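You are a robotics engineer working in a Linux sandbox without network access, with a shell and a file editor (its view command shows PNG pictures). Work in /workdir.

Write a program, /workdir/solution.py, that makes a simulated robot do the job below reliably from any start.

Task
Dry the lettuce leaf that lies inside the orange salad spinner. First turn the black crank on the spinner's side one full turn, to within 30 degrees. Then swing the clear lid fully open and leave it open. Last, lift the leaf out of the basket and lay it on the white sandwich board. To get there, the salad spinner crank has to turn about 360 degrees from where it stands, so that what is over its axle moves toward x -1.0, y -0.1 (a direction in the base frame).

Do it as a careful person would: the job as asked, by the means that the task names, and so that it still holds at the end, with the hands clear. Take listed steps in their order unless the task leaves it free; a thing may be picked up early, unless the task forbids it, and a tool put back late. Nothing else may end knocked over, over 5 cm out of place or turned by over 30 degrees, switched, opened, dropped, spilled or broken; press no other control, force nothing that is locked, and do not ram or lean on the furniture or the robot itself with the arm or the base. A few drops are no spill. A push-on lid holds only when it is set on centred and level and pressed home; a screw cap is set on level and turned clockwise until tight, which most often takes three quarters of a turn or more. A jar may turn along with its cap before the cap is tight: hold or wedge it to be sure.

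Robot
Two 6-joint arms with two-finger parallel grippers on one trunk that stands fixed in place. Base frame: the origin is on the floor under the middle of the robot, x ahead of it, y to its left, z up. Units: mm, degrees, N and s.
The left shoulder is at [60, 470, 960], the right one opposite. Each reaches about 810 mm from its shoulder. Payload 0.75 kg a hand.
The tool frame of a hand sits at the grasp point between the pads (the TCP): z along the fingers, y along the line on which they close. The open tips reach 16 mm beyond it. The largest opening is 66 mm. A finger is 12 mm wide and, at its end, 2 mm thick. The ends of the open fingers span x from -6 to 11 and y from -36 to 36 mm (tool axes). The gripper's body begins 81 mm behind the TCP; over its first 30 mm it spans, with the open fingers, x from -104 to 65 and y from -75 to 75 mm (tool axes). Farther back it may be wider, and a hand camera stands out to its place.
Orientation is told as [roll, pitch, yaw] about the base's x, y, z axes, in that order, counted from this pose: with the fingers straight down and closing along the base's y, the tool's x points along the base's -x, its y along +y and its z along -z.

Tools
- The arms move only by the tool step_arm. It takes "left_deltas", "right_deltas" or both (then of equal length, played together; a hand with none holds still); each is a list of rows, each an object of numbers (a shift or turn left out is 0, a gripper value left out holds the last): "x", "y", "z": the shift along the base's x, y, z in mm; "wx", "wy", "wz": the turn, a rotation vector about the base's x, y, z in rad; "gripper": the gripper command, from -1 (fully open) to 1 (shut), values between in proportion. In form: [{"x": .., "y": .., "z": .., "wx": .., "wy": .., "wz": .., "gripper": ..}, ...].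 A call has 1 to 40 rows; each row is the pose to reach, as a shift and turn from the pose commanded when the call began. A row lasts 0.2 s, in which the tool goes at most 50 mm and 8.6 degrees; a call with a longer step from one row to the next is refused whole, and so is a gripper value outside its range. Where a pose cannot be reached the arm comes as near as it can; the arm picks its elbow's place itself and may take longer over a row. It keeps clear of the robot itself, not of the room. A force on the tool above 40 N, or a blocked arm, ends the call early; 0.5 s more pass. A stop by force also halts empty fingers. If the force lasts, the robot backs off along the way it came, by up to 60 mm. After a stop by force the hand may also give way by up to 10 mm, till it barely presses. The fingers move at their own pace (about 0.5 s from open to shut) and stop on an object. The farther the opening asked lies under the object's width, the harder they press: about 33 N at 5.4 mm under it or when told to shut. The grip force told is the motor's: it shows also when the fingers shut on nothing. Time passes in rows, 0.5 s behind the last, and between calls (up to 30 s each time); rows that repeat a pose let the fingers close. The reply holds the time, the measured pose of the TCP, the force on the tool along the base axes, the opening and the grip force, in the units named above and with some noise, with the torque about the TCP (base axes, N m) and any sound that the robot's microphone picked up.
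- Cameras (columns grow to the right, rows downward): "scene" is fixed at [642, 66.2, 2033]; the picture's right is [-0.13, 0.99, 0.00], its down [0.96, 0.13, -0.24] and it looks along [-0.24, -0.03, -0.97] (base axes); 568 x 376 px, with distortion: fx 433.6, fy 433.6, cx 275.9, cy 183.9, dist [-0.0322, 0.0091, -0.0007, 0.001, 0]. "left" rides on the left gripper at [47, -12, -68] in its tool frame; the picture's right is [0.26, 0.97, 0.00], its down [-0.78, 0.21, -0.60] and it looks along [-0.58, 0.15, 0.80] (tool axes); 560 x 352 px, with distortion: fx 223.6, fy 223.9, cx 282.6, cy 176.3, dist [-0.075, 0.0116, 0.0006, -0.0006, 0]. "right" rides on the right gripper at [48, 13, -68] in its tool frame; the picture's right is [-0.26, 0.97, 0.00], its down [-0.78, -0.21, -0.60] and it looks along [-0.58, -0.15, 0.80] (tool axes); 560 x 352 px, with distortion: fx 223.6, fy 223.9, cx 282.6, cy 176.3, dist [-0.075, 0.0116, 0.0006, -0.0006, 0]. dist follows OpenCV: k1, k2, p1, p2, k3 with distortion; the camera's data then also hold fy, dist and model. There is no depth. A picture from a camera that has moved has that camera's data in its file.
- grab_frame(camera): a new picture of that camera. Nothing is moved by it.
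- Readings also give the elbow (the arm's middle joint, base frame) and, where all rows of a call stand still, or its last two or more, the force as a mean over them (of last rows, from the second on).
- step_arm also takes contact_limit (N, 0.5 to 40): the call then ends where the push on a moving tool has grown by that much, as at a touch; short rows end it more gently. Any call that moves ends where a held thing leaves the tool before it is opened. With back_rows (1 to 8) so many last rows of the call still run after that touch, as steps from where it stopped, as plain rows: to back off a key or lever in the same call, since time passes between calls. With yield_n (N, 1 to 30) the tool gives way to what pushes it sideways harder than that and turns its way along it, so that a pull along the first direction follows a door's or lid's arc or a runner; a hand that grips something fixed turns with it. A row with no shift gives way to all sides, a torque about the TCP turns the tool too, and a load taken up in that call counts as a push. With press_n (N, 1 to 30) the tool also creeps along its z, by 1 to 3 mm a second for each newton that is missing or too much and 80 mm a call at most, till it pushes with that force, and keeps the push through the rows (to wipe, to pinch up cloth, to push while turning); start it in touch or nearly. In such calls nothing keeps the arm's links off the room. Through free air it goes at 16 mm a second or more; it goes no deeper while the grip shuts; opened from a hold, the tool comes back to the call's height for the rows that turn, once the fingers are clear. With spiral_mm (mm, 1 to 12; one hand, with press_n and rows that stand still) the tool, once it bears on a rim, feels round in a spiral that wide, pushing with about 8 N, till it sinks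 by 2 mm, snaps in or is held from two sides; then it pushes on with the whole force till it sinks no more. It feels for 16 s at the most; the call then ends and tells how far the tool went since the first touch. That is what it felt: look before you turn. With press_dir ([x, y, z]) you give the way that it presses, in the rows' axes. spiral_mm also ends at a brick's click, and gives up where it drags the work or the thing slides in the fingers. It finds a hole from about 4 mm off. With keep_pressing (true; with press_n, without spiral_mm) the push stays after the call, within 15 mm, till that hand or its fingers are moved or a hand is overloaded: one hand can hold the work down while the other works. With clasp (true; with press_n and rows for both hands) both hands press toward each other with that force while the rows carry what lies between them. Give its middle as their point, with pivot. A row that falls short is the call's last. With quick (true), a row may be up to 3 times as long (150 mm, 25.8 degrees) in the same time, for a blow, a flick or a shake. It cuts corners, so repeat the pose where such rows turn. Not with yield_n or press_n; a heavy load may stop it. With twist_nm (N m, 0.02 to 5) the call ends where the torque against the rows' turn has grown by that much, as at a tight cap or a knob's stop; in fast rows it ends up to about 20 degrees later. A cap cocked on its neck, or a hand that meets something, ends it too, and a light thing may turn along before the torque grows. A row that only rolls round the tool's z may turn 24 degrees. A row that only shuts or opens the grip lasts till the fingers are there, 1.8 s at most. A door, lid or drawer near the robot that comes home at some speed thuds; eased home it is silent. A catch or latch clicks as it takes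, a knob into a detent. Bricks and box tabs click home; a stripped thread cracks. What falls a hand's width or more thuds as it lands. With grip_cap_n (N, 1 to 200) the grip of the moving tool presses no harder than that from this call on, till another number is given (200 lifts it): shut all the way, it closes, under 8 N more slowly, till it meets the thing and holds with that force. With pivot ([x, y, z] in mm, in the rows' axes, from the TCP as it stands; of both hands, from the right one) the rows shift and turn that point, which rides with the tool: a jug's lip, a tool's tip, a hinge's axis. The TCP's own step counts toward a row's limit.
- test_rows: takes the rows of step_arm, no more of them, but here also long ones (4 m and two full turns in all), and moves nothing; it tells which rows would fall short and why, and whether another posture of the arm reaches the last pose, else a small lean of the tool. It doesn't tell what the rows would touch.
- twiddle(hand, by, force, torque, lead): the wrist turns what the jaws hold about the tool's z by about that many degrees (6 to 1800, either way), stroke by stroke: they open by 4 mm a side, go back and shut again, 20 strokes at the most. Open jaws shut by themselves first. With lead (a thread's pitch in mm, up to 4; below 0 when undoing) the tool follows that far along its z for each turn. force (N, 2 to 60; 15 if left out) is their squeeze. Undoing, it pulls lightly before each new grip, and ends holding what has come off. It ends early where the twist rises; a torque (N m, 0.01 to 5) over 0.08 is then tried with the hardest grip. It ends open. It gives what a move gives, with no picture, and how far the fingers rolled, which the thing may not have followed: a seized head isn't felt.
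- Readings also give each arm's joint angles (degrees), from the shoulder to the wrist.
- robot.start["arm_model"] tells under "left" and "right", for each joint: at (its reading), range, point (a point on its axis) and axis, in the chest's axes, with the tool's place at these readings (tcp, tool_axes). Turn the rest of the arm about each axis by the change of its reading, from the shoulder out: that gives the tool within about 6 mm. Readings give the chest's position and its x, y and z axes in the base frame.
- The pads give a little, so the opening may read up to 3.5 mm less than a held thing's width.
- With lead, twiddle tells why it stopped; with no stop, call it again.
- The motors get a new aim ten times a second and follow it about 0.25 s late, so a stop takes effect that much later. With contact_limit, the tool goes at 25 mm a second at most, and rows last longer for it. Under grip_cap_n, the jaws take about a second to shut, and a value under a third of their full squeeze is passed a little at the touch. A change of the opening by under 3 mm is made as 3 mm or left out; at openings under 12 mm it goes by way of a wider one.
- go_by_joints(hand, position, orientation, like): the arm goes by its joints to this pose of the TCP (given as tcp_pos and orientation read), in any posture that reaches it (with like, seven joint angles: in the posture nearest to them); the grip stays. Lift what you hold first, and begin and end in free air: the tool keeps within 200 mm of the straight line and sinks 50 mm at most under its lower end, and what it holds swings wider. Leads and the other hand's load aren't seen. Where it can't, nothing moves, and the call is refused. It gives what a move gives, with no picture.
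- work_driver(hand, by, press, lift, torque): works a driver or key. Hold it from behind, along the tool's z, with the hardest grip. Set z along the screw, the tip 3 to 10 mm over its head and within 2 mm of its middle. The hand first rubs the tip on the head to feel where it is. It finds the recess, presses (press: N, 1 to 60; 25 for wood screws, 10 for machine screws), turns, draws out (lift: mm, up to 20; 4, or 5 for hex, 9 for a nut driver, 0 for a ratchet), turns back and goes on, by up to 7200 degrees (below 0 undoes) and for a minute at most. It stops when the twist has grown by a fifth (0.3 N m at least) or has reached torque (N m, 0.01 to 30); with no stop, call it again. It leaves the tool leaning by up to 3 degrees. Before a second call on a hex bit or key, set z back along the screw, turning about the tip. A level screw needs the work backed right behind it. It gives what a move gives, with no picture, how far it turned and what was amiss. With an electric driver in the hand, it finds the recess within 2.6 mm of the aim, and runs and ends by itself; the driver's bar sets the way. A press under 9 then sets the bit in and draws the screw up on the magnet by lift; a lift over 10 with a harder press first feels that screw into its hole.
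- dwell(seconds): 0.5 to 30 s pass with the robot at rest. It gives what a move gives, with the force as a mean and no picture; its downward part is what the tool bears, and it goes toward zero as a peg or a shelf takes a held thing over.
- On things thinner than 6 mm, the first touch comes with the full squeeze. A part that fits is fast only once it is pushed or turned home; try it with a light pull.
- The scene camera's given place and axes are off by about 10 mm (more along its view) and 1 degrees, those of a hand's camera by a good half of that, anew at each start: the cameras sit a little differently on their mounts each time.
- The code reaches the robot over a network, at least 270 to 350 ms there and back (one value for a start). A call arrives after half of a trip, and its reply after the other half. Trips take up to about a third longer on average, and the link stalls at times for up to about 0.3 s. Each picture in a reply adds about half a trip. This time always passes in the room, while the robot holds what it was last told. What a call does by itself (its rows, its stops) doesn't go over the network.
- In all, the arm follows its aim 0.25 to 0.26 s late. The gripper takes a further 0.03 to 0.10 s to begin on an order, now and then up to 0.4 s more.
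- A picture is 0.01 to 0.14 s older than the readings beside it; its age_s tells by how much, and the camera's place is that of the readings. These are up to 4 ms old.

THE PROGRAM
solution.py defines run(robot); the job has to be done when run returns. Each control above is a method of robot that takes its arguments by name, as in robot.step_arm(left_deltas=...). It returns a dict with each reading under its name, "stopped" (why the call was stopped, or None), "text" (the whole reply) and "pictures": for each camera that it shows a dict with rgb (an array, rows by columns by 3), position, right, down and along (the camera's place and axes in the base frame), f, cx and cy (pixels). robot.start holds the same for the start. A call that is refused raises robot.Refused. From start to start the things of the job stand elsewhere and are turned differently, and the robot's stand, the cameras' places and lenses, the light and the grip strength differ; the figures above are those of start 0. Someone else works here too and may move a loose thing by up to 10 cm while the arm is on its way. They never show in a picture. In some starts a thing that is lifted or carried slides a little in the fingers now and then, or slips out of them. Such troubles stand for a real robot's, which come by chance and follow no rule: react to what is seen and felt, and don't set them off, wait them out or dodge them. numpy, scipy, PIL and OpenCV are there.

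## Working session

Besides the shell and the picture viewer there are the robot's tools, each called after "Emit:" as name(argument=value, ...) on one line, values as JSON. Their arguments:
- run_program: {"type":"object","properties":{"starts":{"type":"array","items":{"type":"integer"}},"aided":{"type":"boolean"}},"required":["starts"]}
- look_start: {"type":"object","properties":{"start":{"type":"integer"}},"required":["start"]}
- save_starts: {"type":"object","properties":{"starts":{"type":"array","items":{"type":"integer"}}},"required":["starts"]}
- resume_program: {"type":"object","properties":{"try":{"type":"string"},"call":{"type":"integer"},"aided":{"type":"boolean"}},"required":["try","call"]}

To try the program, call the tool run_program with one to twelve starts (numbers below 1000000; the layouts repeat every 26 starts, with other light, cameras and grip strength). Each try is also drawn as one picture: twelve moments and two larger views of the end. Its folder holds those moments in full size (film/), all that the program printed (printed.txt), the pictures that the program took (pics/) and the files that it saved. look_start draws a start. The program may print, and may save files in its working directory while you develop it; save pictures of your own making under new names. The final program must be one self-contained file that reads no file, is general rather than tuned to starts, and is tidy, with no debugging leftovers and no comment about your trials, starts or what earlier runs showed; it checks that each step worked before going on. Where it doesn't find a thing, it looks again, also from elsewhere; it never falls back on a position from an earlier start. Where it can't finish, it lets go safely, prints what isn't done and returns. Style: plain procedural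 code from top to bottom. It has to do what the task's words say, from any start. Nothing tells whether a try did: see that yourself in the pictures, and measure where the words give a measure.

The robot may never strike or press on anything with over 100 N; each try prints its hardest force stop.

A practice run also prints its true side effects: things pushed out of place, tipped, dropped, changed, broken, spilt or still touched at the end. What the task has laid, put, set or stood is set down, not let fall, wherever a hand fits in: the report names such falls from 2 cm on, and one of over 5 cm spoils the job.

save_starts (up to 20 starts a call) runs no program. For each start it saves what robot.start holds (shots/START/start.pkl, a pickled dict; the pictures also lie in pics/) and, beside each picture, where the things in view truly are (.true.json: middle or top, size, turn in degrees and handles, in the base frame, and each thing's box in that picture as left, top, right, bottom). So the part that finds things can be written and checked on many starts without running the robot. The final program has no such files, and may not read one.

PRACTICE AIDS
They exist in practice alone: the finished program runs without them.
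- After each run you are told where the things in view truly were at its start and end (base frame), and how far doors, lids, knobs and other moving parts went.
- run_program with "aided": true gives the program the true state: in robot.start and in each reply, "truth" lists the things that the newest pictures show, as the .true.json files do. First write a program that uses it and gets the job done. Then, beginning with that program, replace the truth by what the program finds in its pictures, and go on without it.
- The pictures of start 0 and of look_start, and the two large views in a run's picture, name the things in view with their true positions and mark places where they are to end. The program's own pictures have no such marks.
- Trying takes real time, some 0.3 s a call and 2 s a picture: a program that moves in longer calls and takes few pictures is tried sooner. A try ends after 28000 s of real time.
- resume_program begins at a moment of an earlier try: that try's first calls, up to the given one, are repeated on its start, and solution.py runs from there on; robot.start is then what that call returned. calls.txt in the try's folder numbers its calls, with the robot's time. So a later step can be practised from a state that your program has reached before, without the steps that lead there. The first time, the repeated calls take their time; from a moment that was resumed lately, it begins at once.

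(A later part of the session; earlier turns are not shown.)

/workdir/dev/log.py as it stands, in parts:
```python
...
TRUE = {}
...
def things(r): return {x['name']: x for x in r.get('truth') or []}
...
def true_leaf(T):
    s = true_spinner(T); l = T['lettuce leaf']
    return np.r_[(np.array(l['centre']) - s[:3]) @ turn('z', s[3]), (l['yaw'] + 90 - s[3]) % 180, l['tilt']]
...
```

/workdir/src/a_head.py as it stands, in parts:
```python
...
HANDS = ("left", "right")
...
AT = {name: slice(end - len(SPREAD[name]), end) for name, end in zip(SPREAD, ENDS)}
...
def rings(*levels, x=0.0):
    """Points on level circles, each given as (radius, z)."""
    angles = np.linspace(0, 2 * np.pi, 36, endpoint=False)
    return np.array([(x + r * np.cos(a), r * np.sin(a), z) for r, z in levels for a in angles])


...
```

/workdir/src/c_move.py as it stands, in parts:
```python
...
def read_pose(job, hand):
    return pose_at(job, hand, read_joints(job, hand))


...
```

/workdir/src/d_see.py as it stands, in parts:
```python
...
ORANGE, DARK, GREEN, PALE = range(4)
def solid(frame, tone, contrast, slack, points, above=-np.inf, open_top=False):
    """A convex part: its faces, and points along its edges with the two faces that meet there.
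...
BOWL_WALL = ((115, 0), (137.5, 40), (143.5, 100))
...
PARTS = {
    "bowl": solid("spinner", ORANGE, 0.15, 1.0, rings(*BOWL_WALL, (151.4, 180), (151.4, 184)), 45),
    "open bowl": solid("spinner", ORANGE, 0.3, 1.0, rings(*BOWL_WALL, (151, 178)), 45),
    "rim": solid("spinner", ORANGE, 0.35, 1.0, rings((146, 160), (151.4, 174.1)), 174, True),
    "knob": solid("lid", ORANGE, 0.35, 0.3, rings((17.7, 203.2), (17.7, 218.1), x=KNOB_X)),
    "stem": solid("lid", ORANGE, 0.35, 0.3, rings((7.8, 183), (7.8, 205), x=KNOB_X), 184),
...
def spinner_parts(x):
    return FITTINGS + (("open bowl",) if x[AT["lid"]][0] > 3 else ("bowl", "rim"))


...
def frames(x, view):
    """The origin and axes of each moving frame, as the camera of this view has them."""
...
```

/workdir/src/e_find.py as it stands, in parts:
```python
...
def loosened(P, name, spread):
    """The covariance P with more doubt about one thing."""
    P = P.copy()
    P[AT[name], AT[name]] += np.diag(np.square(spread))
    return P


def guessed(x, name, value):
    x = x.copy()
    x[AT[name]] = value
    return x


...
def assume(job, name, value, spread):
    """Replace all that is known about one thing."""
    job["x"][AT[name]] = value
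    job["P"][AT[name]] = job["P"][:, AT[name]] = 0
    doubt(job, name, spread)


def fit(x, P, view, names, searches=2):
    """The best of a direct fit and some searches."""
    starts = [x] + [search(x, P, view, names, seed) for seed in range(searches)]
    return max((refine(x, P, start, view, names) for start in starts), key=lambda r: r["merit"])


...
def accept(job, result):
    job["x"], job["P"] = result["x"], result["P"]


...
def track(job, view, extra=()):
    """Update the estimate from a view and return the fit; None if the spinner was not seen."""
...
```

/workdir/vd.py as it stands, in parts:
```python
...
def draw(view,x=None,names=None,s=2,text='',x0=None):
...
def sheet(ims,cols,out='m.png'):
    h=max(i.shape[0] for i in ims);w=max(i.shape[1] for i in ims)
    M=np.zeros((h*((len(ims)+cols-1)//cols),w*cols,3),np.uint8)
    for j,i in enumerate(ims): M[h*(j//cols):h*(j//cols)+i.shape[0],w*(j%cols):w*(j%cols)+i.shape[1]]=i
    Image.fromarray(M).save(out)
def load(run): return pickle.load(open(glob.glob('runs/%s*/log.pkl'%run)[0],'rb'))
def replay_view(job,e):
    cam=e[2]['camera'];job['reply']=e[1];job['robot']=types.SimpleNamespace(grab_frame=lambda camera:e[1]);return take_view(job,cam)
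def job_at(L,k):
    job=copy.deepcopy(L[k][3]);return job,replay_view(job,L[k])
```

Emit:
run_program(starts=[0,15,6,9], aided=true)

```text
start 0: the program ran to its end; ended at 89 s after 42 calls; force stops 0; side effects: leaf was dragged, not carried; picture: runs/018_start0/film.png
truly, at the start (base frame, mm): salad spinner crank middle [491.0, -107.0, 934.0], turned to -0.0 degrees (shut 0.0, open 360.0); salad spinner lid middle [466.0, 101.0, 926.0], turned to -0.0 degrees (shut 0.0, open 100.0); lettuce leaf middle [475.0, 46.0, 776.0], turned 6.0 degrees; board top [523.0, -229.0, 757.0], turned 7.0 degrees; tomato middle [289.0, 294.0, 771.0], turned 6.0 degrees
truly, at the end (base frame, mm): salad spinner crank middle [499.0, -109.0, 934.0], turned to -3.4 degrees (shut 0.0, open 360.0); salad spinner lid middle [650.0, 123.0, 1090.0], turned to 100.0 degrees (shut 0.0, open 100.0); lettuce leaf middle [480.0, 101.0, 776.0], turned -11.0 degrees; board top [523.0, -229.0, 757.0], turned 7.0 degrees; tomato middle [289.0, 294.0, 771.0], turned 6.0 degrees
truly, parts that move: salad spinner crank turns from 0 (shut) to 360 (open) degrees: -0 at the start, -3.5 to -0 on the way, -3.4 at the end; salad spinner lid turns from 0 (shut) to 100 (open) degrees: -0 at the start, -0 to 100 on the way, 100 at the end; salad spinner basket turns from 0 (shut) to 360 (open) degrees: -0 at the start, -17.6 to -0 on the way, -17.1 at the end
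t,6) -> True  at [-141.    34.2  186.2] F [-6.5, 6.6, 6.7] [0.0s]
   #12 t21 track(scene) -> knob 15/15 hing 15/15 gear 6/9 hand 17/18 bowl 36/45  cr -0.1 lid 0.0 | dsp [ 2.  -7.5 -4.9  0.2] true cr 0.0 lid -0.0 [0.1s]
   #13 t21 track(left) -> knob 35/36 stem 6/6 bowl 27/47  cr -0.1 lid 0.0 | dsp [ 1.9 -7.3 -5.1  0.2] true cr 0.0 lid -0.0 [0.2s]
   #14 t24 glide(left,4) -> True  at [-132.7   19.5  186.6] F [-8.0, 14.2, 5.6] [0.0s]
  #14 t24 hook_knob(left) -> True   [1.6s]
  #16 t26 measure_lid(left) -> 10.876515759442013  cr -0.1 lid 10.9 | dsp [ 3.  -8.1 -5.5 -1.5] true cr 0.0 lid 10.9 [0.6s]
  #18 t35 measure_lid(left) -> 48.08170856747164  cr -0.3 lid 48.1 | dsp [ 2.6 -9.4 -4.7 -0.5] true cr 0.0 lid 47.5 [0.6s]
  #20 t43 glide(left) -> True  at [169.5 125.7 457.2] F [18.3, -5.5, 1.5] [0.0s]
 #20 t43 swing_lid(left) -> None   [2.8s]
  #21 t43 measure_lid(scene) -> 100.16503327486961  cr -0.2 lid 100.2 | dsp [ 3.2 -6.8 -4.7 -0. ] true cr 0.0 lid 100.0 [0.3s]
 #21 t43 check_lid(left) -> 100.16503327486961   [0.3s]
#21 t43 open_lid() -> True   [5.1s]
 #22 t47 travel(left) -> True   [0.0s]
#22 t47 overlook(left,330,60) -> True   [0.0s]
#23 t47 track(scene) -> knob 14/14 stem 2/4 hing 6/16 gear 3/8 hand 15/16 open 36/41  cr -0.2 lid 100.2 | dsp [ 3.1 -6.5 -4.7 -0.1] true cr 0.0 lid 100.0 [0.1s]
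#24 t47 track(left) -> open 39/61  cr -0.2 lid 100.2 | dsp [ 3.  -7.  -4.6 -0. ] true cr 0.0 lid 100.0 [0.4s]
#26 t52 track(left) -> hing 26/26 open 35/36  cr -0.2 lid 100.3 | dsp [ 0.2 -6.8 -5.4  0.2] true cr 0.0 lid 100.0 [0.2s]
#28 t57 track(left) -> open 35/36  cr -0.2 lid 100.3 | dsp [ 0.6 -6.6 -6.   0.1] true cr 0.0 lid 100.0 [0.2s]
#30 t61 track(left) -> None  cr -0.2 lid 100.3 | dsp [ 0.6 -6.6 -6.   0.1] true cr 0.0 lid 100.0 [0.0s]
#32 t65 track(left) -> None  cr -0.2 lid 100.3 | dsp [ 0.6 -6.6 -6.   0.1] true cr 0.0 lid 100.0 [0.0s]
#34 t69 track(left) -> None  cr -0.2 lid 100.3 | dsp [ 0.6 -6.6 -6.   0.1] true cr -3.5 lid 100.0 [0.0s]
#36 t73 track(left) -> None  cr -0.2 lid 100.3 | dsp [ 0.6 -6.6 -6.   0.1] true cr -3.4 lid 100.0 [0.0s]
#38 t78 track(left) -> None  cr -0.2 lid 100.3 | dsp [ 0.6 -6.7 -6.1  0.1] true cr -3.4 lid 100.0 [0.0s]
#40 t84 track(left) -> hand 0/21 open 34/36  cr -0.2 lid 100.3 | dsp [ 0.8 -6.5 -6.6  0.2] true cr -3.4 lid 100.0 [0.4s]
#41 t89 travel(left) -> True   [0.0s]
#42 t89 track(scene) -> knob 14/14 stem 3/4 hing 6/16 gear 4/9 hand 15/16 open 48/51  cr -0.3 lid 100.3 | dsp [ 1.2 -7.8 -6.4  0.4] true cr -3.4 lid 100.0 [0.1s]

start 15: the program ran to its end; ended at 98 s after 47 calls; force stops 0; side effects: none; picture: runs/018_start15/film.png
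truly, at the start (base frame, mm): salad spinner crank middle [487.0, 23.0, 937.0], turned to -0.0 degrees (shut 0.0, open 360.0); salad spinner lid middle [485.0, 232.0, 929.0], turned to -0.0 degrees (shut 0.0, open 100.0); lettuce leaf middle [488.0, 177.0, 779.0], turned 0.0 degrees; board top [467.0, -93.0, 760.0], turned 0.0 degrees; tomato middle [329.0, 443.0, 774.0], turned 0.0 degrees
truly, at the end (base frame, mm): salad spinner crank middle [484.0, 23.0, 937.0], turned to 3.5 degrees (shut 0.0, open 360.0); salad spinner lid middle [671.0, 231.0, 1094.0], turned to 99.2 degrees (shut 0.0, open 100.0); lettuce leaf middle [511.0, 183.0, 779.0], turned 13.0 degrees; board top [467.0, -93.0, 760.0], turned 0.0 degrees; tomato middle [329.0, 443.0, 774.0], turned 0.0 degrees
truly, parts that move: salad spinner crank turns from 0 (shut) to 360 (open) degrees: -0 at the start, -0.4 to 3.5 on the way, 3.5 at the end; salad spinner lid turns from 0 (shut) to 100 (open) degrees: -0 at the start, -0 to 99.2 on the way, 99.2 at the end; salad spinner basket turns from 0 (shut) to 360 (open) degrees: -0 at the start, -2 to 17.3 on the way, 17.3 at the end
]
   #14 t22 track(scene) -> knob 13/13 hing 18/20 gear 3/7 hand 16/16 bowl 32/39  cr -1.1 lid 0.0 | dsp [-8.8 -1.6  1.5 -0.1] true cr -0.0 lid -0.0 [0.1s]
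   #15 t22 track(left) -> knob 48/53 stem 9/9 hing 15/15 gear 3/5 bowl 43/68 rim 46/46  cr -1.1 lid 0.0 | dsp [-8.9 -1.6  1.5 -0.1] true cr -0.0 lid -0.0 [0.2s]
   #16 t26 glide(left,4) -> True  at [-144.2   -5.4  185.7] F [1.6, -20.3, -7.3] [0.0s]
  #16 t26 hook_knob(left) -> True   [1.6s]
  #18 t28 measure_lid(left) -> 12.008885632676607  cr -1.1 lid 12.0 | dsp [-9.1 -1.3  1.5 -0.1] true cr 0.0 lid 11.9 [0.6s]
  #20 t36 measure_lid(left) -> 48.76667813453887  cr -1.2 lid 48.8 | dsp [-10.9  -1.1   0.6   0.4] true cr 0.0 lid 48.0 [0.5s]
  #22 t44 glide(left) -> True  at [116.8 -87.7 439.6] F [17.6, -13.7, 2.1] [0.0s]
 #22 t44 swing_lid(left) -> None   [2.8s]
  #23 t44 measure_lid(scene) -> 100.6413247859479  cr -1.0 lid 100.6 | dsp [-9.2 -0.3  0.4  0.2] true cr -0.0 lid 99.2 [0.3s]
 #23 t44 check_lid(left) -> 100.6413247859479   [0.3s]
#23 t44 open_lid() -> True   [5.1s]
 #26 t51 travel(left) -> True   [0.0s]
#26 t51 overlook(left,330,60) -> True   [0.0s]
#27 t51 track(scene) -> knob 13/13 stem 3/7 hing 9/19 gear 4/7 hand 16/16 open 33/40  cr -1.0 lid 100.6 | dsp [-9.1  0.3  0.5  0.2] true cr -0.0 lid 99.2 [0.1s]
#28 t51 track(left) -> gear 5/18 hand 9/16 open 45/52  cr -1.0 lid 100.5 | dsp [-8.1  0.4  0.   0.2] true cr -0.0 lid 99.2 [0.5s]
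#30 t56 track(left) -> hand 7/33 open 43/43  cr -1.0 lid 100.5 | dsp [-8.7  0.7 -0.7  0.1] true cr -0.0 lid 99.2 [0.4s]
#32 t62 track(left) -> hand 0/2 open 44/44  cr -1.0 lid 100.6 | dsp [-8.9  0.7 -0.7  0.1] true cr -0.0 lid 99.2 [0.2s]
#34 t65 track(left) -> None  cr -1.0 lid 100.6 | dsp [-8.9  0.7 -0.7  0.1] true cr -0.0 lid 99.2 [0.0s]
#36 t70 track(left) -> None  cr -1.0 lid 100.6 | dsp [-8.9  0.7 -0.7  0.1] true cr -0.4 lid 99.2 [0.0s]
#38 t76 track(left) -> None  cr -1.0 lid 100.6 | dsp [-9.   0.7 -0.7  0.1] true cr 3.5 lid 99.2 [0.0s]
#40 t79 track(left) -> None  cr -1.0 lid 100.6 | dsp [-9.   0.7 -0.7  0.1] true cr 3.5 lid 99.2 [0.0s]
#42 t83 track(left) -> None  cr -1.0 lid 100.6 | dsp [-9.   0.7 -0.7  0.1] true cr 3.5 lid 99.2 [0.0s]
#44 t87 track(left) -> gear 6/12 hand 0/3 open 62/63  cr -1.0 lid 100.5 | dsp [-8.6  1.2 -1.4  0. ] true cr 3.5 lid 99.2 [0.2s]
#46 t97 travel(left) -> True   [0.0s]
#47 t97 track(scene) -> knob 14/14 stem 2/6 hing 10/19 gear 3/7 hand 14/16 open 40/42  cr -0.9 lid 100.6 | dsp [-9.2  2.1 -1.4 -0.2] true cr 3.5 lid 99.2 [0.1s]

start 6: the program ran to its end; ended at 92 s after 42 calls; force stops 0; side effects: none; picture: runs/018_start6/film.png
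truly, at the start (base frame, mm): salad spinner crank middle [429.0, -785.0, 947.0], turned to -0.0 degrees (shut 0.0, open 360.0); salad spinner lid middle [436.0, -576.0, 939.0], turned to -0.0 degrees (shut 0.0, open 100.0); lettuce leaf middle [436.0, -631.0, 789.0], turned -3.0 degrees; board top [429.0, -903.0, 770.0], turned -4.0 degrees; salad spinner basket middle [439.0, -576.0, 815.0], turned to -0.0 degrees (shut 0.0, open 360.0); salad spinner middle [451.0, -589.0, 853.0], turned -93.0 degrees; tomato middle [289.0, -359.0, 784.0], turned -3.0 degrees
truly, at the end (base frame, mm): salad spinner crank middle [429.0, -785.0, 947.0], turned to -0.0 degrees (shut 0.0, open 360.0); salad spinner lid middle [622.0, -584.0, 1103.0], turned to 99.5 degrees (shut 0.0, open 100.0); lettuce leaf middle [435.0, -630.0, 789.0], turned -2.0 degrees; board top [429.0, -903.0, 770.0], turned -4.0 degrees; salad spinner basket middle [439.0, -576.0, 815.0], turned to -0.0 degrees (shut 0.0, open 360.0); salad spinner middle [451.0, -589.0, 853.0], turned -93.0 degrees; tomato middle [289.0, -359.0, 784.0], turned -3.0 degrees
truly, parts that move: salad spinner crank turns from 0 (shut) to 360 (open) degrees: -0 at the start, -0 to -0 on the way, -0 at the end; salad spinner lid turns from 0 (shut) to 100 (open) degrees: -0 at the start, -0 to 99.5 on the way, 99.5 at the end; salad spinner basket turns from 0 (shut) to 360 (open) degrees: -0 at the start, -0 to -0 on the way, -0 at the end
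82.4] F [-0.6, -4.5, 5.8] [0.0s]
   #12 t20 track(scene) -> knob 12/13 stem 0/2 hing 15/25 gear 7/14 hand 18/19 bowl 37/46 rim 24/24  cr 0.3 lid 0.0 | dsp [ 1.7 -6.6  0.5 -0.6] true cr -0.0 lid -0.0 [0.2s]
   #13 t20 track(right) -> knob 40/43 stem 10/10 bowl 34/36 rim 27/27  cr 0.3 lid -0.0 | dsp [ 1.5 -6.7  0.5 -0.6] true cr -0.0 lid -0.0 [0.2s]
   #14 t23 glide(right,4) -> True  at [-142.3   -6.2  183.6] F [1.0, -15.0, -4.9] [0.0s]
  #14 t23 hook_knob(right) -> True   [1.7s]
  #16 t26 measure_lid(right) -> 11.952933043549997  cr 0.3 lid 12.0 | dsp [ 1.6 -6.9  0.5 -0.7] true cr 0.0 lid 11.9 [0.6s]
  #18 t34 measure_lid(right) -> 47.95611189257867  cr 0.3 lid 48.0 | dsp [ 0.4 -8.1  0.3 -0.1] true cr 0.0 lid 47.7 [0.5s]
  #20 t42 glide(right) -> True  at [ 141.1 -117.6  453.3] F [18.1, -16.0, 3.1] [0.0s]
 #20 t42 swing_lid(right) -> None   [2.8s]
  #21 t42 measure_lid(scene) -> 99.4944009095593  cr 0.3 lid 99.5 | dsp [ 1.1 -5.2  0.7  0.2] true cr 0.0 lid 99.5 [0.3s]
 #21 t42 check_lid(right) -> 99.4944009095593   [0.3s]
#21 t42 open_lid() -> True   [5.1s]
 #22 t46 travel(right) -> True   [0.0s]
#22 t46 overlook(right,330,60) -> True   [0.0s]
#23 t46 track(scene) -> knob 11/13 stem 1/1 hing 14/28 gear 7/13 hand 20/20 open 38/51  cr 0.3 lid 99.4 | dsp [ 1.6 -4.6  0.8  0.1] true cr 0.0 lid 99.5 [0.1s]
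#24 t46 track(right) -> gear 17/34 open 24/44  cr 0.2 lid 99.3 | dsp [ 2.3 -4.4  0.7 -0. ] true cr 0.0 lid 99.5 [0.4s]
#26 t51 track(right) -> gear 0/8 hand 18/36 open 30/49  cr 0.3 lid 99.4 | dsp [ 1.2 -3.3  0.2 -0.1] true cr 0.0 lid 99.5 [0.4s]
#28 t56 track(right) -> None  cr 0.3 lid 99.4 | dsp [ 1.2 -3.3  0.2 -0.1] true cr 0.0 lid 99.5 [0.0s]
#30 t59 track(right) -> None  cr 0.3 lid 99.4 | dsp [ 1.2 -3.3  0.2 -0.1] true cr 0.0 lid 99.5 [0.0s]
#32 t63 track(right) -> None  cr 0.3 lid 99.4 | dsp [ 1.2 -3.3  0.2 -0.1] true cr 0.0 lid 99.5 [0.0s]
#34 t68 track(right) -> None  cr 0.3 lid 99.4 | dsp [ 1.2 -3.3  0.2 -0.1] true cr 0.0 lid 99.5 [0.0s]
#36 t73 track(right) -> None  cr 0.3 lid 99.4 | dsp [ 1.2 -3.3  0.2 -0.1] true cr -0.0 lid 99.5 [0.0s]
#38 t78 track(right) -> None  cr 0.3 lid 99.4 | dsp [ 1.2 -3.3  0.2 -0.1] true cr -0.0 lid 99.5 [0.0s]
#40 t83 track(right) -> hand 8/18 open 44/44  cr 0.4 lid 99.3 | dsp [ 1.3 -2.8 -0.8 -0.2] true cr -0.0 lid 99.5 [0.2s]
#41 t91 travel(right) -> True   [0.0s]
#42 t91 track(scene) -> knob 12/15 stem 1/1 hing 14/28 gear 6/13 hand 20/20 open 42/48  cr 0.4 lid 99.3 | dsp [ 1.  -2.8 -0.6 -0.2] true cr -0.0 lid 99.5 [0.1s]

start 9: the program ran to its end; ended at 96 s after 44 calls; force stops 0; side effects: none; picture: runs/018_start9/film.png
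truly, at the start (base frame, mm): salad spinner crank middle [523.0, 115.0, 945.0], turned to -0.0 degrees (shut 0.0, open 360.0); salad spinner lid middle [545.0, 323.0, 937.0], turned to -0.0 degrees (shut 0.0, open 100.0); lettuce leaf middle [541.0, 268.0, 787.0], turned -7.0 degrees; board top [490.0, 2.0, 768.0], turned -7.0 degrees; tomato middle [414.0, 550.0, 782.0], turned -7.0 degrees; salad spinner basket middle [548.0, 322.0, 813.0], turned to -0.0 degrees (shut 0.0, open 360.0)
truly, at the end (base frame, mm): salad spinner crank middle [524.0, 114.0, 945.0], turned to 0.0 degrees (shut 0.0, open 360.0); salad spinner lid middle [730.0, 301.0, 1102.0], turned to 99.3 degrees (shut 0.0, open 100.0); lettuce leaf middle [541.0, 268.0, 787.0], turned -7.0 degrees; board top [490.0, 2.0, 768.0], turned -7.0 degrees; tomato middle [414.0, 550.0, 782.0], turned -7.0 degrees
truly, parts that move: salad spinner crank turns from 0 (shut) to 360 (open) degrees: -0 at the start, -0 to -0 on the way, 0 at the end; salad spinner lid turns from 0 (shut) to 100 (open) degrees: -0 at the start, -0 to 99.3 on the way, 99.3 at the end; salad spinner basket turns from 0 (shut) to 360 (open) degrees: -0 at the start, -0 to -0 on the way, 0 at the end
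 True  at [-150.6   24.   184.3] F [-11.1, -0.2, 3.0] [0.0s]
   #14 t22 track(scene) -> knob 12/12 hing 11/12 gear 6/7 hand 14/14 bowl 28/38  cr -0.5 lid -0.0 | dsp [ 2.6 -1.2  1.6 -0.6] true cr -0.0 lid -0.0 [0.1s]
   #15 t22 track(left) -> knob 40/43 stem 10/10 bowl 33/37 rim 18/18  cr -0.5 lid -0.0 | dsp [ 2.5 -1.3  1.3 -0.6] true cr -0.0 lid -0.0 [0.2s]
   #16 t26 glide(left,4) -> True  at [-140.7   10.7  183.2] F [-15.3, 2.6, 2.2] [0.0s]
  #16 t26 hook_knob(left) -> True   [1.6s]
  #18 t28 measure_lid(left) -> 11.930704342839164  cr -0.5 lid 11.9 | dsp [ 3.3 -1.5  1.3 -0.8] true cr 0.0 lid 12.0 [0.6s]
  #20 t37 measure_lid(left) -> 47.9477472708096  cr -0.5 lid 47.9 | dsp [ 2.2  0.9  1.3 -0.2] true cr 0.0 lid 48.0 [0.5s]
  #22 t45 glide(left) -> True  at [128.3  63.3 470.2] F [21.5, -0.3, 2.3] [0.0s]
 #22 t45 swing_lid(left) -> None   [2.8s]
  #23 t45 measure_lid(scene) -> 99.27107716889559  cr -0.4 lid 99.3 | dsp [ 3.4  1.1  1.4 -0.6] true cr 0.0 lid 99.3 [0.3s]
 #23 t45 check_lid(left) -> 99.27107716889559   [0.3s]
#23 t45 open_lid() -> True   [5.1s]
 #24 t50 travel(left) -> True   [0.0s]
#24 t50 overlook(left,330,60) -> True   [0.0s]
#25 t50 track(scene) -> knob 14/14 stem 0/5 hing 1/12 gear 6/7 hand 14/14 open 54/66  cr -0.3 lid 99.3 | dsp [ 3.7  1.9  1.4 -0.6] true cr 0.0 lid 99.3 [0.1s]
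#26 t50 track(left) -> hing 22/22 hand 3/27 open 35/56  cr -0.3 lid 99.3 | dsp [ 3.7  1.3  0.8 -0.4] true cr 0.0 lid 99.3 [0.5s]
#28 t57 track(left) -> open 33/39  cr -0.3 lid 99.3 | dsp [ 3.4  1.5  0.4 -0.4] true cr 0.0 lid 99.3 [0.2s]
#30 t62 track(left) -> open 11/11  cr -0.3 lid 99.3 | dsp [ 3.2  1.5  0.4 -0.4] true cr 0.0 lid 99.3 [0.2s]
#32 t67 track(left) -> None  cr -0.3 lid 99.3 | dsp [ 3.2  1.5  0.4 -0.4] true cr 0.0 lid 99.3 [0.0s]
#34 t71 track(left) -> None  cr -0.3 lid 99.3 | dsp [ 3.2  1.5  0.4 -0.4] true cr 0.0 lid 99.3 [0.0s]
#36 t75 track(left) -> None  cr -0.3 lid 99.3 | dsp [ 3.2  1.5  0.4 -0.4] true cr 0.0 lid 99.3 [0.0s]
#38 t80 track(left) -> None  cr -0.3 lid 99.3 | dsp [ 3.2  1.6  0.4 -0.4] true cr 0.0 lid 99.3 [0.0s]
#40 t85 track(left) -> None  cr -0.3 lid 99.3 | dsp [ 3.2  1.6  0.4 -0.4] true cr 0.0 lid 99.3 [0.0s]
#42 t90 track(left) -> hing 11/28 gear 3/22 open 43/43  cr -0.3 lid 99.2 | dsp [ 3.6  2.1 -0.3 -0.6] true cr 0.0 lid 99.3 [0.4s]
#43 t95 travel(left) -> True   [0.0s]
#44 t95 track(scene) -> knob 14/14 stem 0/5 hing 3/12 gear 6/7 hand 14/14 open 37/40  cr -0.3 lid 99.2 | dsp [ 3.7  2.7 -0.2 -0.4] true cr 0.0 lid 99.3 [0.1s]
```

```bash
cd /workdir && cat > v8.py <<'E'
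exec(open('vd.py').read())
ims=[];V=[]
for run in ('018_start0','018_start15','018_start6','018_start9'):
    L=load(run);TRUE.clear();n=0
    for k,e in enumerate(L):
        TRUE.update(things(e[1]))
        if e[0]!='grab_frame' or e[3]['x'][5]<90 or (e[2]['camera']=='scene' and k<len(L)-1): continue
        job,v=job_at(L,k);r=track(job,v);x=guessed(job['x'],'leaf',true_leaf(TRUE)[:4])
        if v['camera']!='scene': print(run,k,read_pose(job,v['camera'])[0],true_leaf(TRUE),job['reply'][v['camera']+'_force'])
        V.append((run,k,v,x,job['P'],true_leaf(TRUE)))
        if n<3: ims.append(draw(v,x,spinner_parts(x)+('leaf',),1,'%s %d'%(run,k)))
        n+=1
sheet(ims,3);pickle.dump(V,open('leafviews2.pkl','wb'))
E
python3 v8.py
```

```text
018_start0 24 [ 16.9  89.5 242. ] [ -0.3 -54.8  30.   89.9   0. ] [-1.0, 0.7, 3.1]
018_start0 26 [  6.1 -33.5 245.6] [ -0.3 -54.8  30.   89.9   0. ] [-14.9, 15.3, -5.8]
018_start0 28 [ 21.9 -39.1 154.5] [ -0.3 -54.8  30.   89.9   0. ] [2.9, -4.4, 4.0]
018_start0 30 [ 13.7 -34.  100.9] [10.9  9.3 30.  88.9  0. ] [14.1, -14.9, -5.0]
018_start0 32 [  1.  -43.   69.8] [10.9  9.3 30.  88.9  0. ] [-14.7, 13.6, 2.5]
018_start0 34 [-15.5 -31.9  64.8] [13.8  1.8 30.  69.9  0. ] [-15.5, 11.8, 6.0]
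018_start0 36 [ -0.3 -55.2  82.8] [13.8  1.8 30.  70.9  0. ] [1.4, 0.7, -6.5]
018_start0 38 [  1.3 -42.8 121.4] [13.8  1.8 30.  70.9  0. ] [16.4, -18.1, -3.3]
018_start0 40 [-22.2 -32.1 241.2] [13.8  1.8 30.  70.9  0. ] [19.2, -14.9, 2.1]
018_start15 28 [-136.9  -78.2  237.4] [  0.3 -55.   30.   90.3   0. ] [-6.6, 15.2, -1.6]
018_start15 30 [ -8.3 -62.3 241.9] [  0.3 -55.   30.   90.3   0. ] [-12.0, 10.0, -2.9]
018_start15 32 [ 19.8 -28.9 158.6] [  0.3 -55.   30.   90.3   0. ] [-19.6, 8.1, -2.6]
018_start15 34 [  4.1 -21.1 100.6] [  0.3 -55.   30.   90.3   0. ] [16.5, -8.4, -4.4]
018_start15 36 [-13.1 -48.2  71.1] [ -2.7 -55.   30.   88.3   0. ] [3.9, -0.8, 6.8]
018_start15 38 [-18.6 -22.4  61.5] [ 21.2 -46.8  30.  105.3   0. ] [-17.2, 8.5, 6.4]
018_start15 40 [-12.  -23.5  79.7] [ 23.3 -48.8  30.  103.3   0. ] [17.2, -7.0, -5.3]
018_start15 42 [-22.  -20.4 119.8] [ 23.3 -48.8  30.  103.3   0. ] [-2.9, 3.0, -9.4]
018_start15 44 [ 13.2 -49.  240.3] [ 23.3 -48.8  30.  103.3   0. ] [-16.2, 17.4, -6.3]
018_start6 24 [ -81.6 -155.9  237.7] [ -0.2 -55.2  30.   89.7   0. ] [8.9, -15.1, -1.3]
018_start6 26 [ 15.7 -45.5 242.4] [ -0.2 -55.2  30.   89.7   0. ] [-19.2, 8.7, -6.7]
018_start6 28 [  0.8 -55.2 160.9] [ -0.2 -55.2  30.   89.7   0. ] [14.9, -9.4, -0.1]
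018_start6 30 [ -3.  -36.3  99.8] [ -0.2 -55.2  30.   89.7   0. ] [4.4, -0.9, 6.0]
018_start6 32 [  7.4 -30.6  68.3] [ -0.2 -55.2  30.   89.7   0. ] [-16.1, 3.0, 1.0]
018_start6 34 [-21.1 -22.1  60.9] [ -0.3 -54.2  30.   90.7   0. ] [16.4, -2.9, -5.5]
018_start6 36 [ -4.1 -27.3  79.2] [ -1.3 -54.3  30.   90.7   0. ] [-16.3, 3.7, 0.3]
018_start6 38 [ 17.3 -48.8 121.1] [ -1.3 -54.3  30.   90.7   0. ] [16.2, -0.4, -2.9]
018_start6 40 [  4.9 -25.2 242.4] [ -1.3 -54.3  30.   90.7   0. ] [-1.8, 0.9, -9.7]
018_start9 26 [-86.7  35.1 254.9] [ -0.6 -54.5  30.   89.6   0. ] [14.4, 0.9, 0.0]
018_start9 28 [-18.2 -30.5 242.2] [ -0.6 -54.5  30.   89.6   0. ] [-14.7, 5.1, -2.5]
018_start9 30 [ -7.9 -33.8 160.2] [ -0.6 -54.5  30.   89.6   0. ] [-14.2, 3.9, 0.3]
018_start9 32 [ -5.8 -35.2 101. ] [ -0.6 -54.5  30.   89.6   0. ] [20.1, -5.7, -3.2]
018_start9 34 [ 10.4 -25.   70.5] [ -0.6 -54.5  30.   89.6   0. ] [-21.2, 5.5, 1.0]
018_start9 36 [-16.  -27.6  61.4] [ -0.6 -54.5  30.   89.6   0. ] [15.2, -5.8, -5.7]
018_start9 38 [ 21.9 -22.6  79.9] [ -0.6 -54.5  30.   89.6   0. ] [-18.9, 8.0, 0.5]
018_start9 40 [-11.9 -32.5 121.1] [ -0.6 -54.5  30.   89.6   0. ] [23.4, -5.2, -2.3]
018_start9 42 [ 20.7 -47.  245.2] [ -0.6 -54.5  30.   89.6   0. ] [19.7, -4.9, 2.2]
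```

View /workdir/m.png

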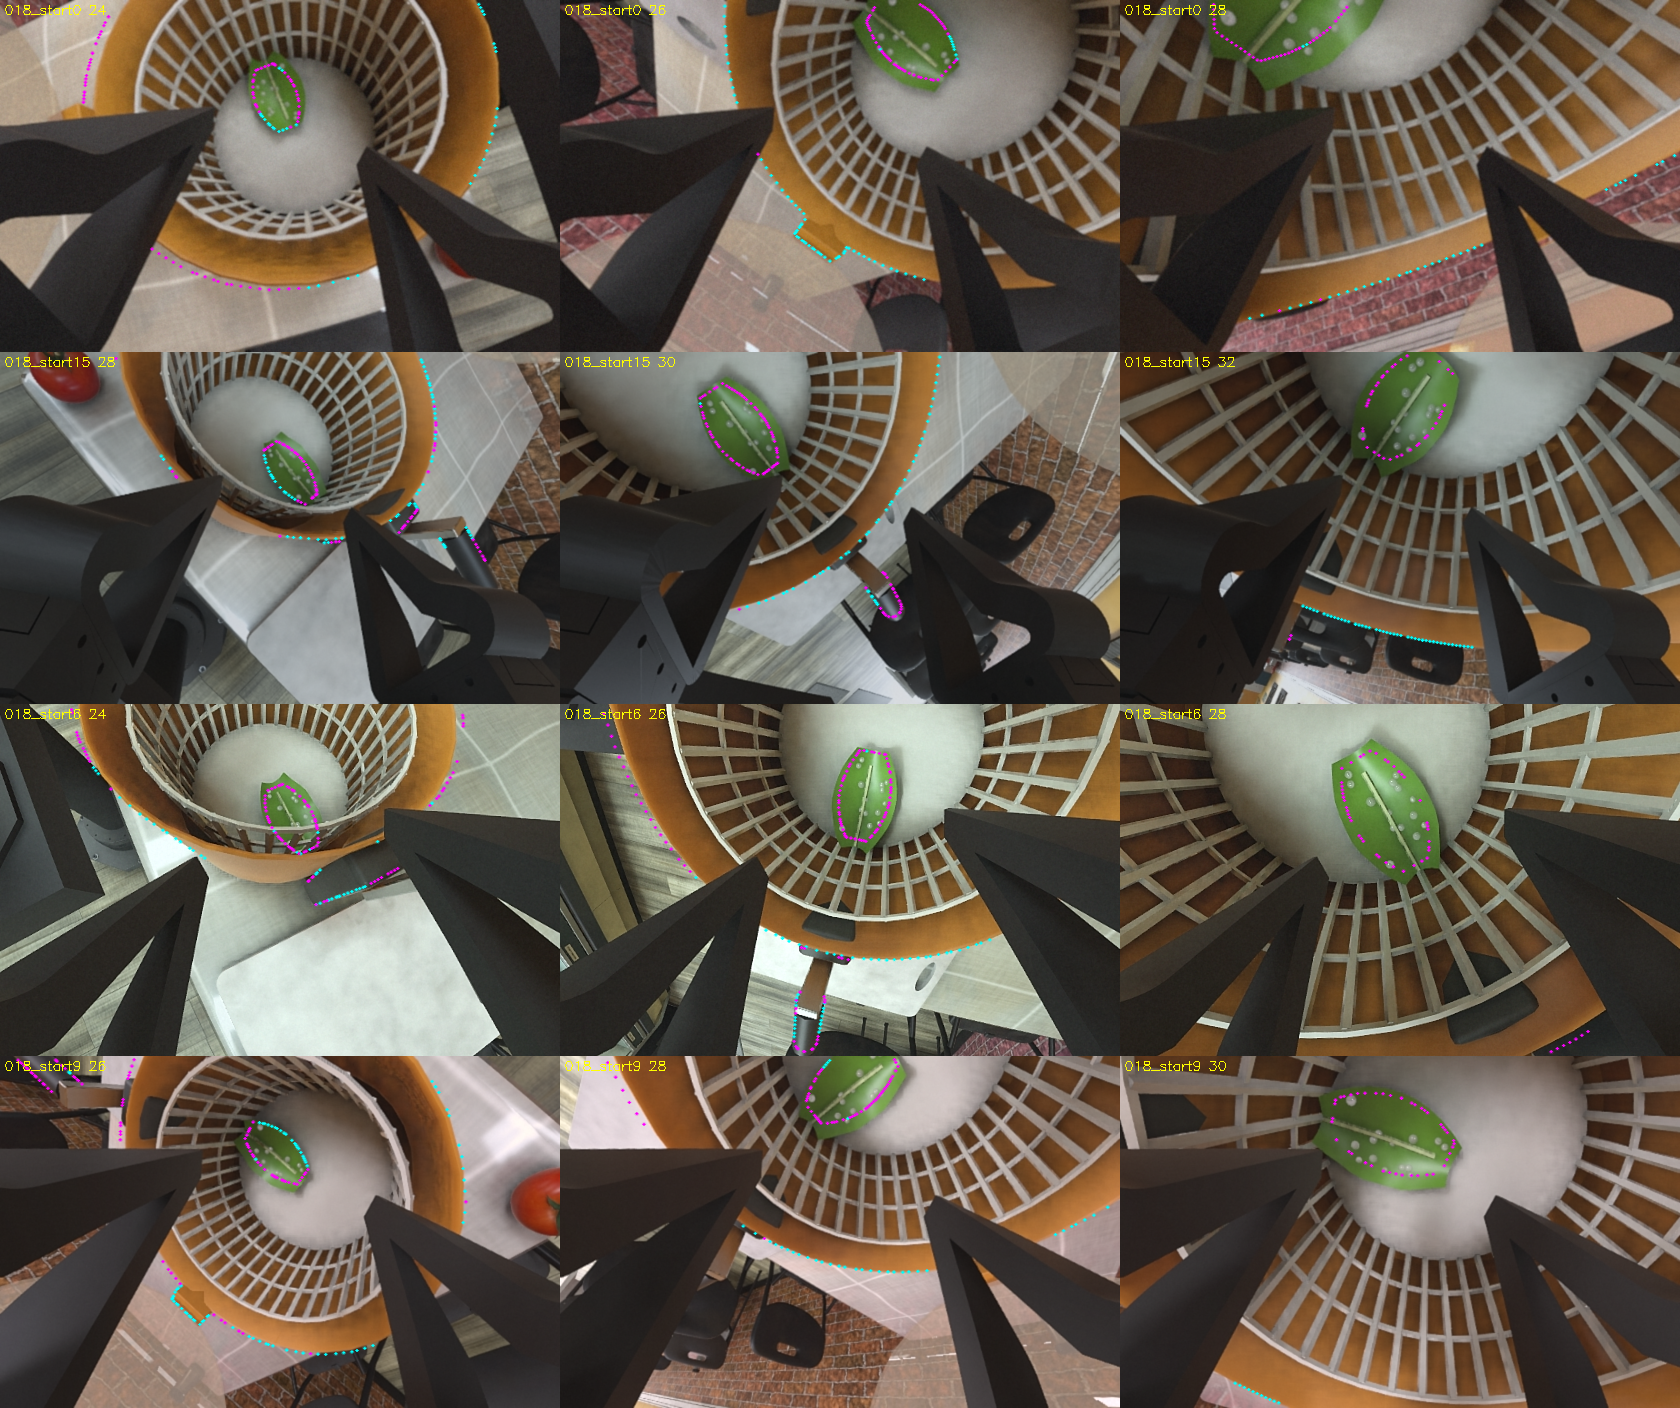

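```bash
cd /workdir && cat > v9.py <<'E'
exec(open('vd.py').read())
from multiprocessing import Pool
D=[]
for run in ('018_start0','018_start15','018_start6','018_start9'):
    L=load(run);TRUE.clear();S=[];first=None
    for k,e in enumerate(L):
        TRUE.update(things(e[1]))
        if e[0]!='grab_frame' or TRUE['salad spinner lid']['now']<5 or e[2]['camera']=='scene': continue
        if first is None: first=e[3]
        S.append((e,TRUE['salad spinner lid']['now']))
    D.append((first,S[:5]+S[-1:]))
def f(a):
    r,z=a;PARTS['open bowl']=solid("spinner", ORANGE, 0.3, 0.5, rings(*BOWL_WALL, (r, z)), 45);out=[]
    for first,S in D:
        job=copy.deepcopy(first);m=0
        for e,lid in S:
            assume(job,'lid',lid,[1]);v=replay_view(job,e);res=fit(job['x'],loosened(job['P'],'spinner',[1,1,0,.3]),v,spinner_parts(job['x']),1)
            if res['merit']>-1e5: accept(job,res);m+=res['merit']
        out.append(m)
    return out
G=[(r,z) for r in (146,147.5,149,150.5) for z in (170,172,174,176)]
for g,o in zip(G,Pool(2).map(f,G)): print(g,np.array(o),round(sum(o)))
E
export OMP_NUM_THREADS=1 OPENBLAS_NUM_THREADS=1; time python3 v9.py
```

```text
(146, 170) [235.5 288.2 265.5 254.3] 1043
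(146, 172) [247.1 282.4 295.3 294.1] 1119
(146, 174) [254.4 290.2 302.8 311.4] 1159
(146, 176) [258.3 313.8 323.9 331.4] 1227
(147.5, 170) [252.3 296.6 302.7 298.7] 1150
(147.5, 172) [252.9 311.4 314.3 319.4] 1198
(147.5, 174) [274.2 323.  330.  336.5] 1264
(147.5, 176) [268.1 340.1 333.  343.8] 1285
(149, 170) [257.7 311.9 334.2 330.4] 1234
(149, 172) [248.5 331.2 349.8 349.3] 1279
(149, 174) [271.7 342.8 365.6 351.5] 1332
(149, 176) [268.3 334.3 341.7 336.7] 1281
(150.5, 170) [242.7 329.  346.1 349.8] 1268
(150.5, 172) [245.5 344.  350.7 341.9] 1282
(150.5, 174) [252.6 335.8 343.1 327. ] 1259
(150.5, 176) [265.7 319.6 323.4 306. ] 1215
real	0m52.448s
user	1m42.960s
sys	0m0.411s
```

```bash
cd /workdir && cat > v10.py <<'E'
exec(open('vd.py').read())
V=pickle.load(open('leafviews2.pkl','rb'))
ims=[draw(v,None,None,1,'%s %d'%(run,k)) for run,k,v,x,P,t in V if 29<k<40 and run[-2:] in ('t6','t9','15')]
sheet(ims[:15],3)
E
python3 v10.py
```

```text
(no output)
```

View /workdir/m.png

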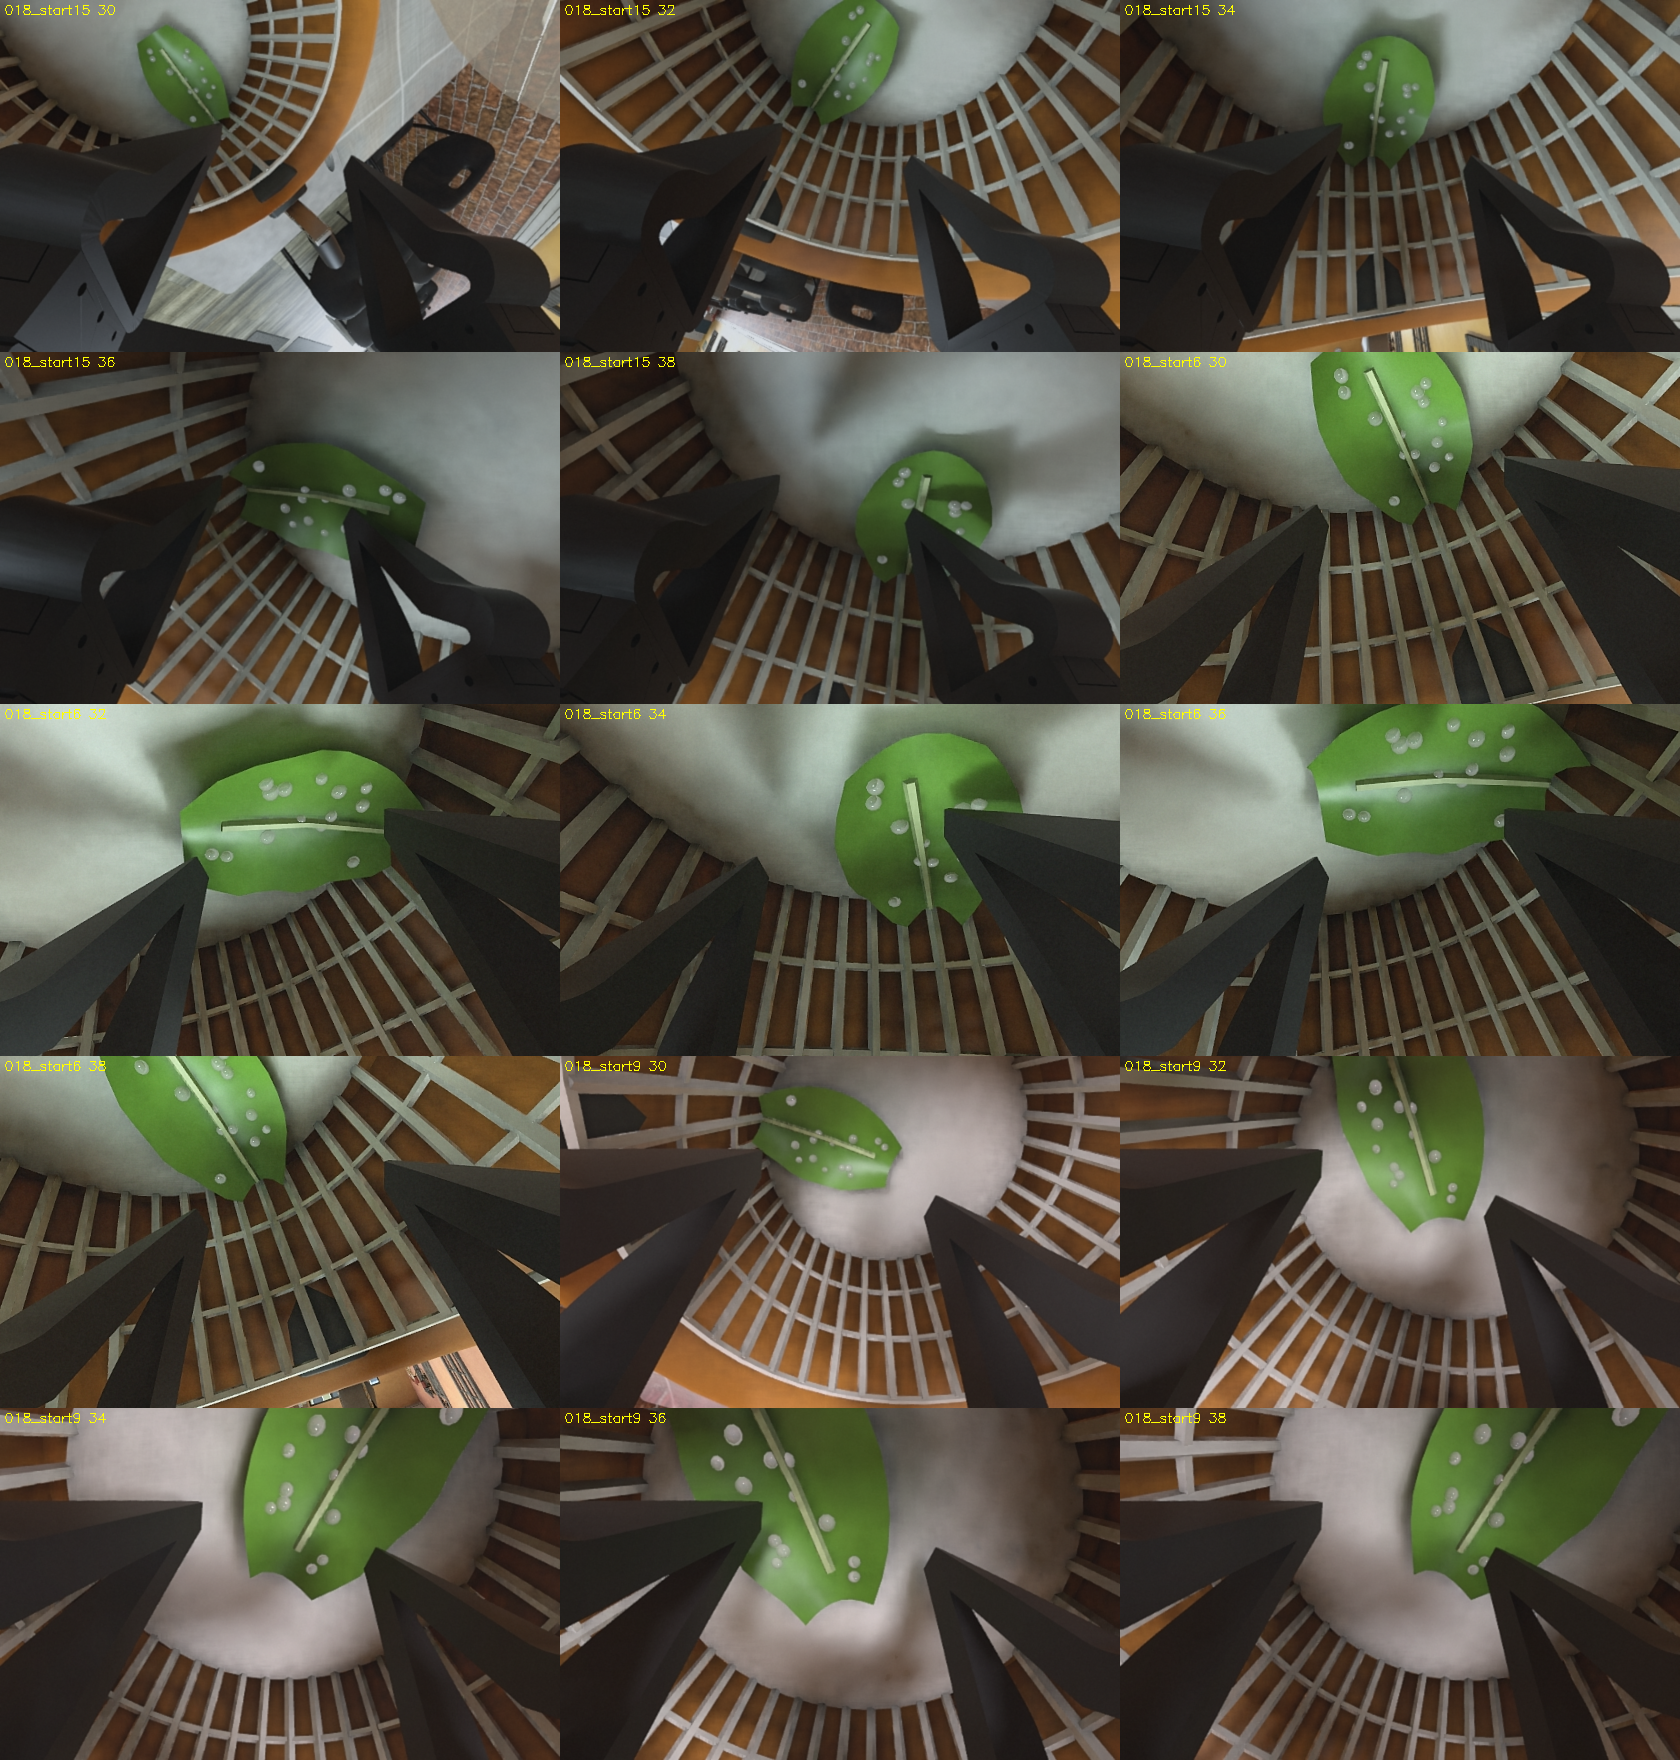

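```bash
cd /workdir && sed -i 's/"open bowl": solid("spinner", ORANGE, 0.3, 1.0, rings(\*BOWL_WALL, (151, 178)), 45)/"open bowl": solid("spinner", ORANGE, 0.3, 0.7, rings(*BOWL_WALL, (149, 174)), 45)/' src/d_see.py && cat > v11.py <<'E'
exec(open('vd.py').read())
from scipy.optimize import least_squares
# per-view leaf contour points + camera poses from a filter replay (spinner parts only)
D=[]
for run in ('018_start0','018_start15','018_start6','018_start9'):
    L=load(run);TRUE.clear();job=None;S=[]
    for k,e in enumerate(L):
        TRUE.update(things(e[1]))
        if e[0]!='grab_frame' or TRUE['salad spinner lid']['now']<5: continue
        if job is None: job=copy.deepcopy(e[3])
        assume(job,'lid',TRUE['salad spinner lid']['now'],[1]);v=replay_view(job,e);track(job,v)
        if job['x'][5]>90 and v['camera']!='scene': S.append((v,true_leaf(TRUE)))
    x=job['x'].copy()
    for h in HANDS: x[AT[h+' play']]=0
    for v,t in S:
        xx=guessed(x,'leaf',t[:4]);F=frames(xx,v)
        g=cv2.GaussianBlur(v['tones'][GREEN],(0,0),1);mask=(g>0.28).astype(np.uint8)
        cs=cv2.findContours(mask,cv2.RETR_EXTERNAL,cv2.CHAIN_APPROX_NONE)[0]
        D.append((run,v,xx,job['P'],mask))
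pickle.dump(D,open('leafD.pkl','wb'))
ims=[]
for run,v,xx,P,mask in D[::3]:
    g=v['tones'][GREEN];ims.append(cv2.applyColorMap(np.clip((g+.2)*255,0,255).astype(np.uint8),cv2.COLORMAP_TURBO)[...,::-1].copy());cv2.putText(ims[-1],'%s med %.2f'%(run,np.median(g)),(4,14),0,.45,(255,255,255))
sheet(ims,3)
E
python3 v11.py
```

```text
(no output)
```

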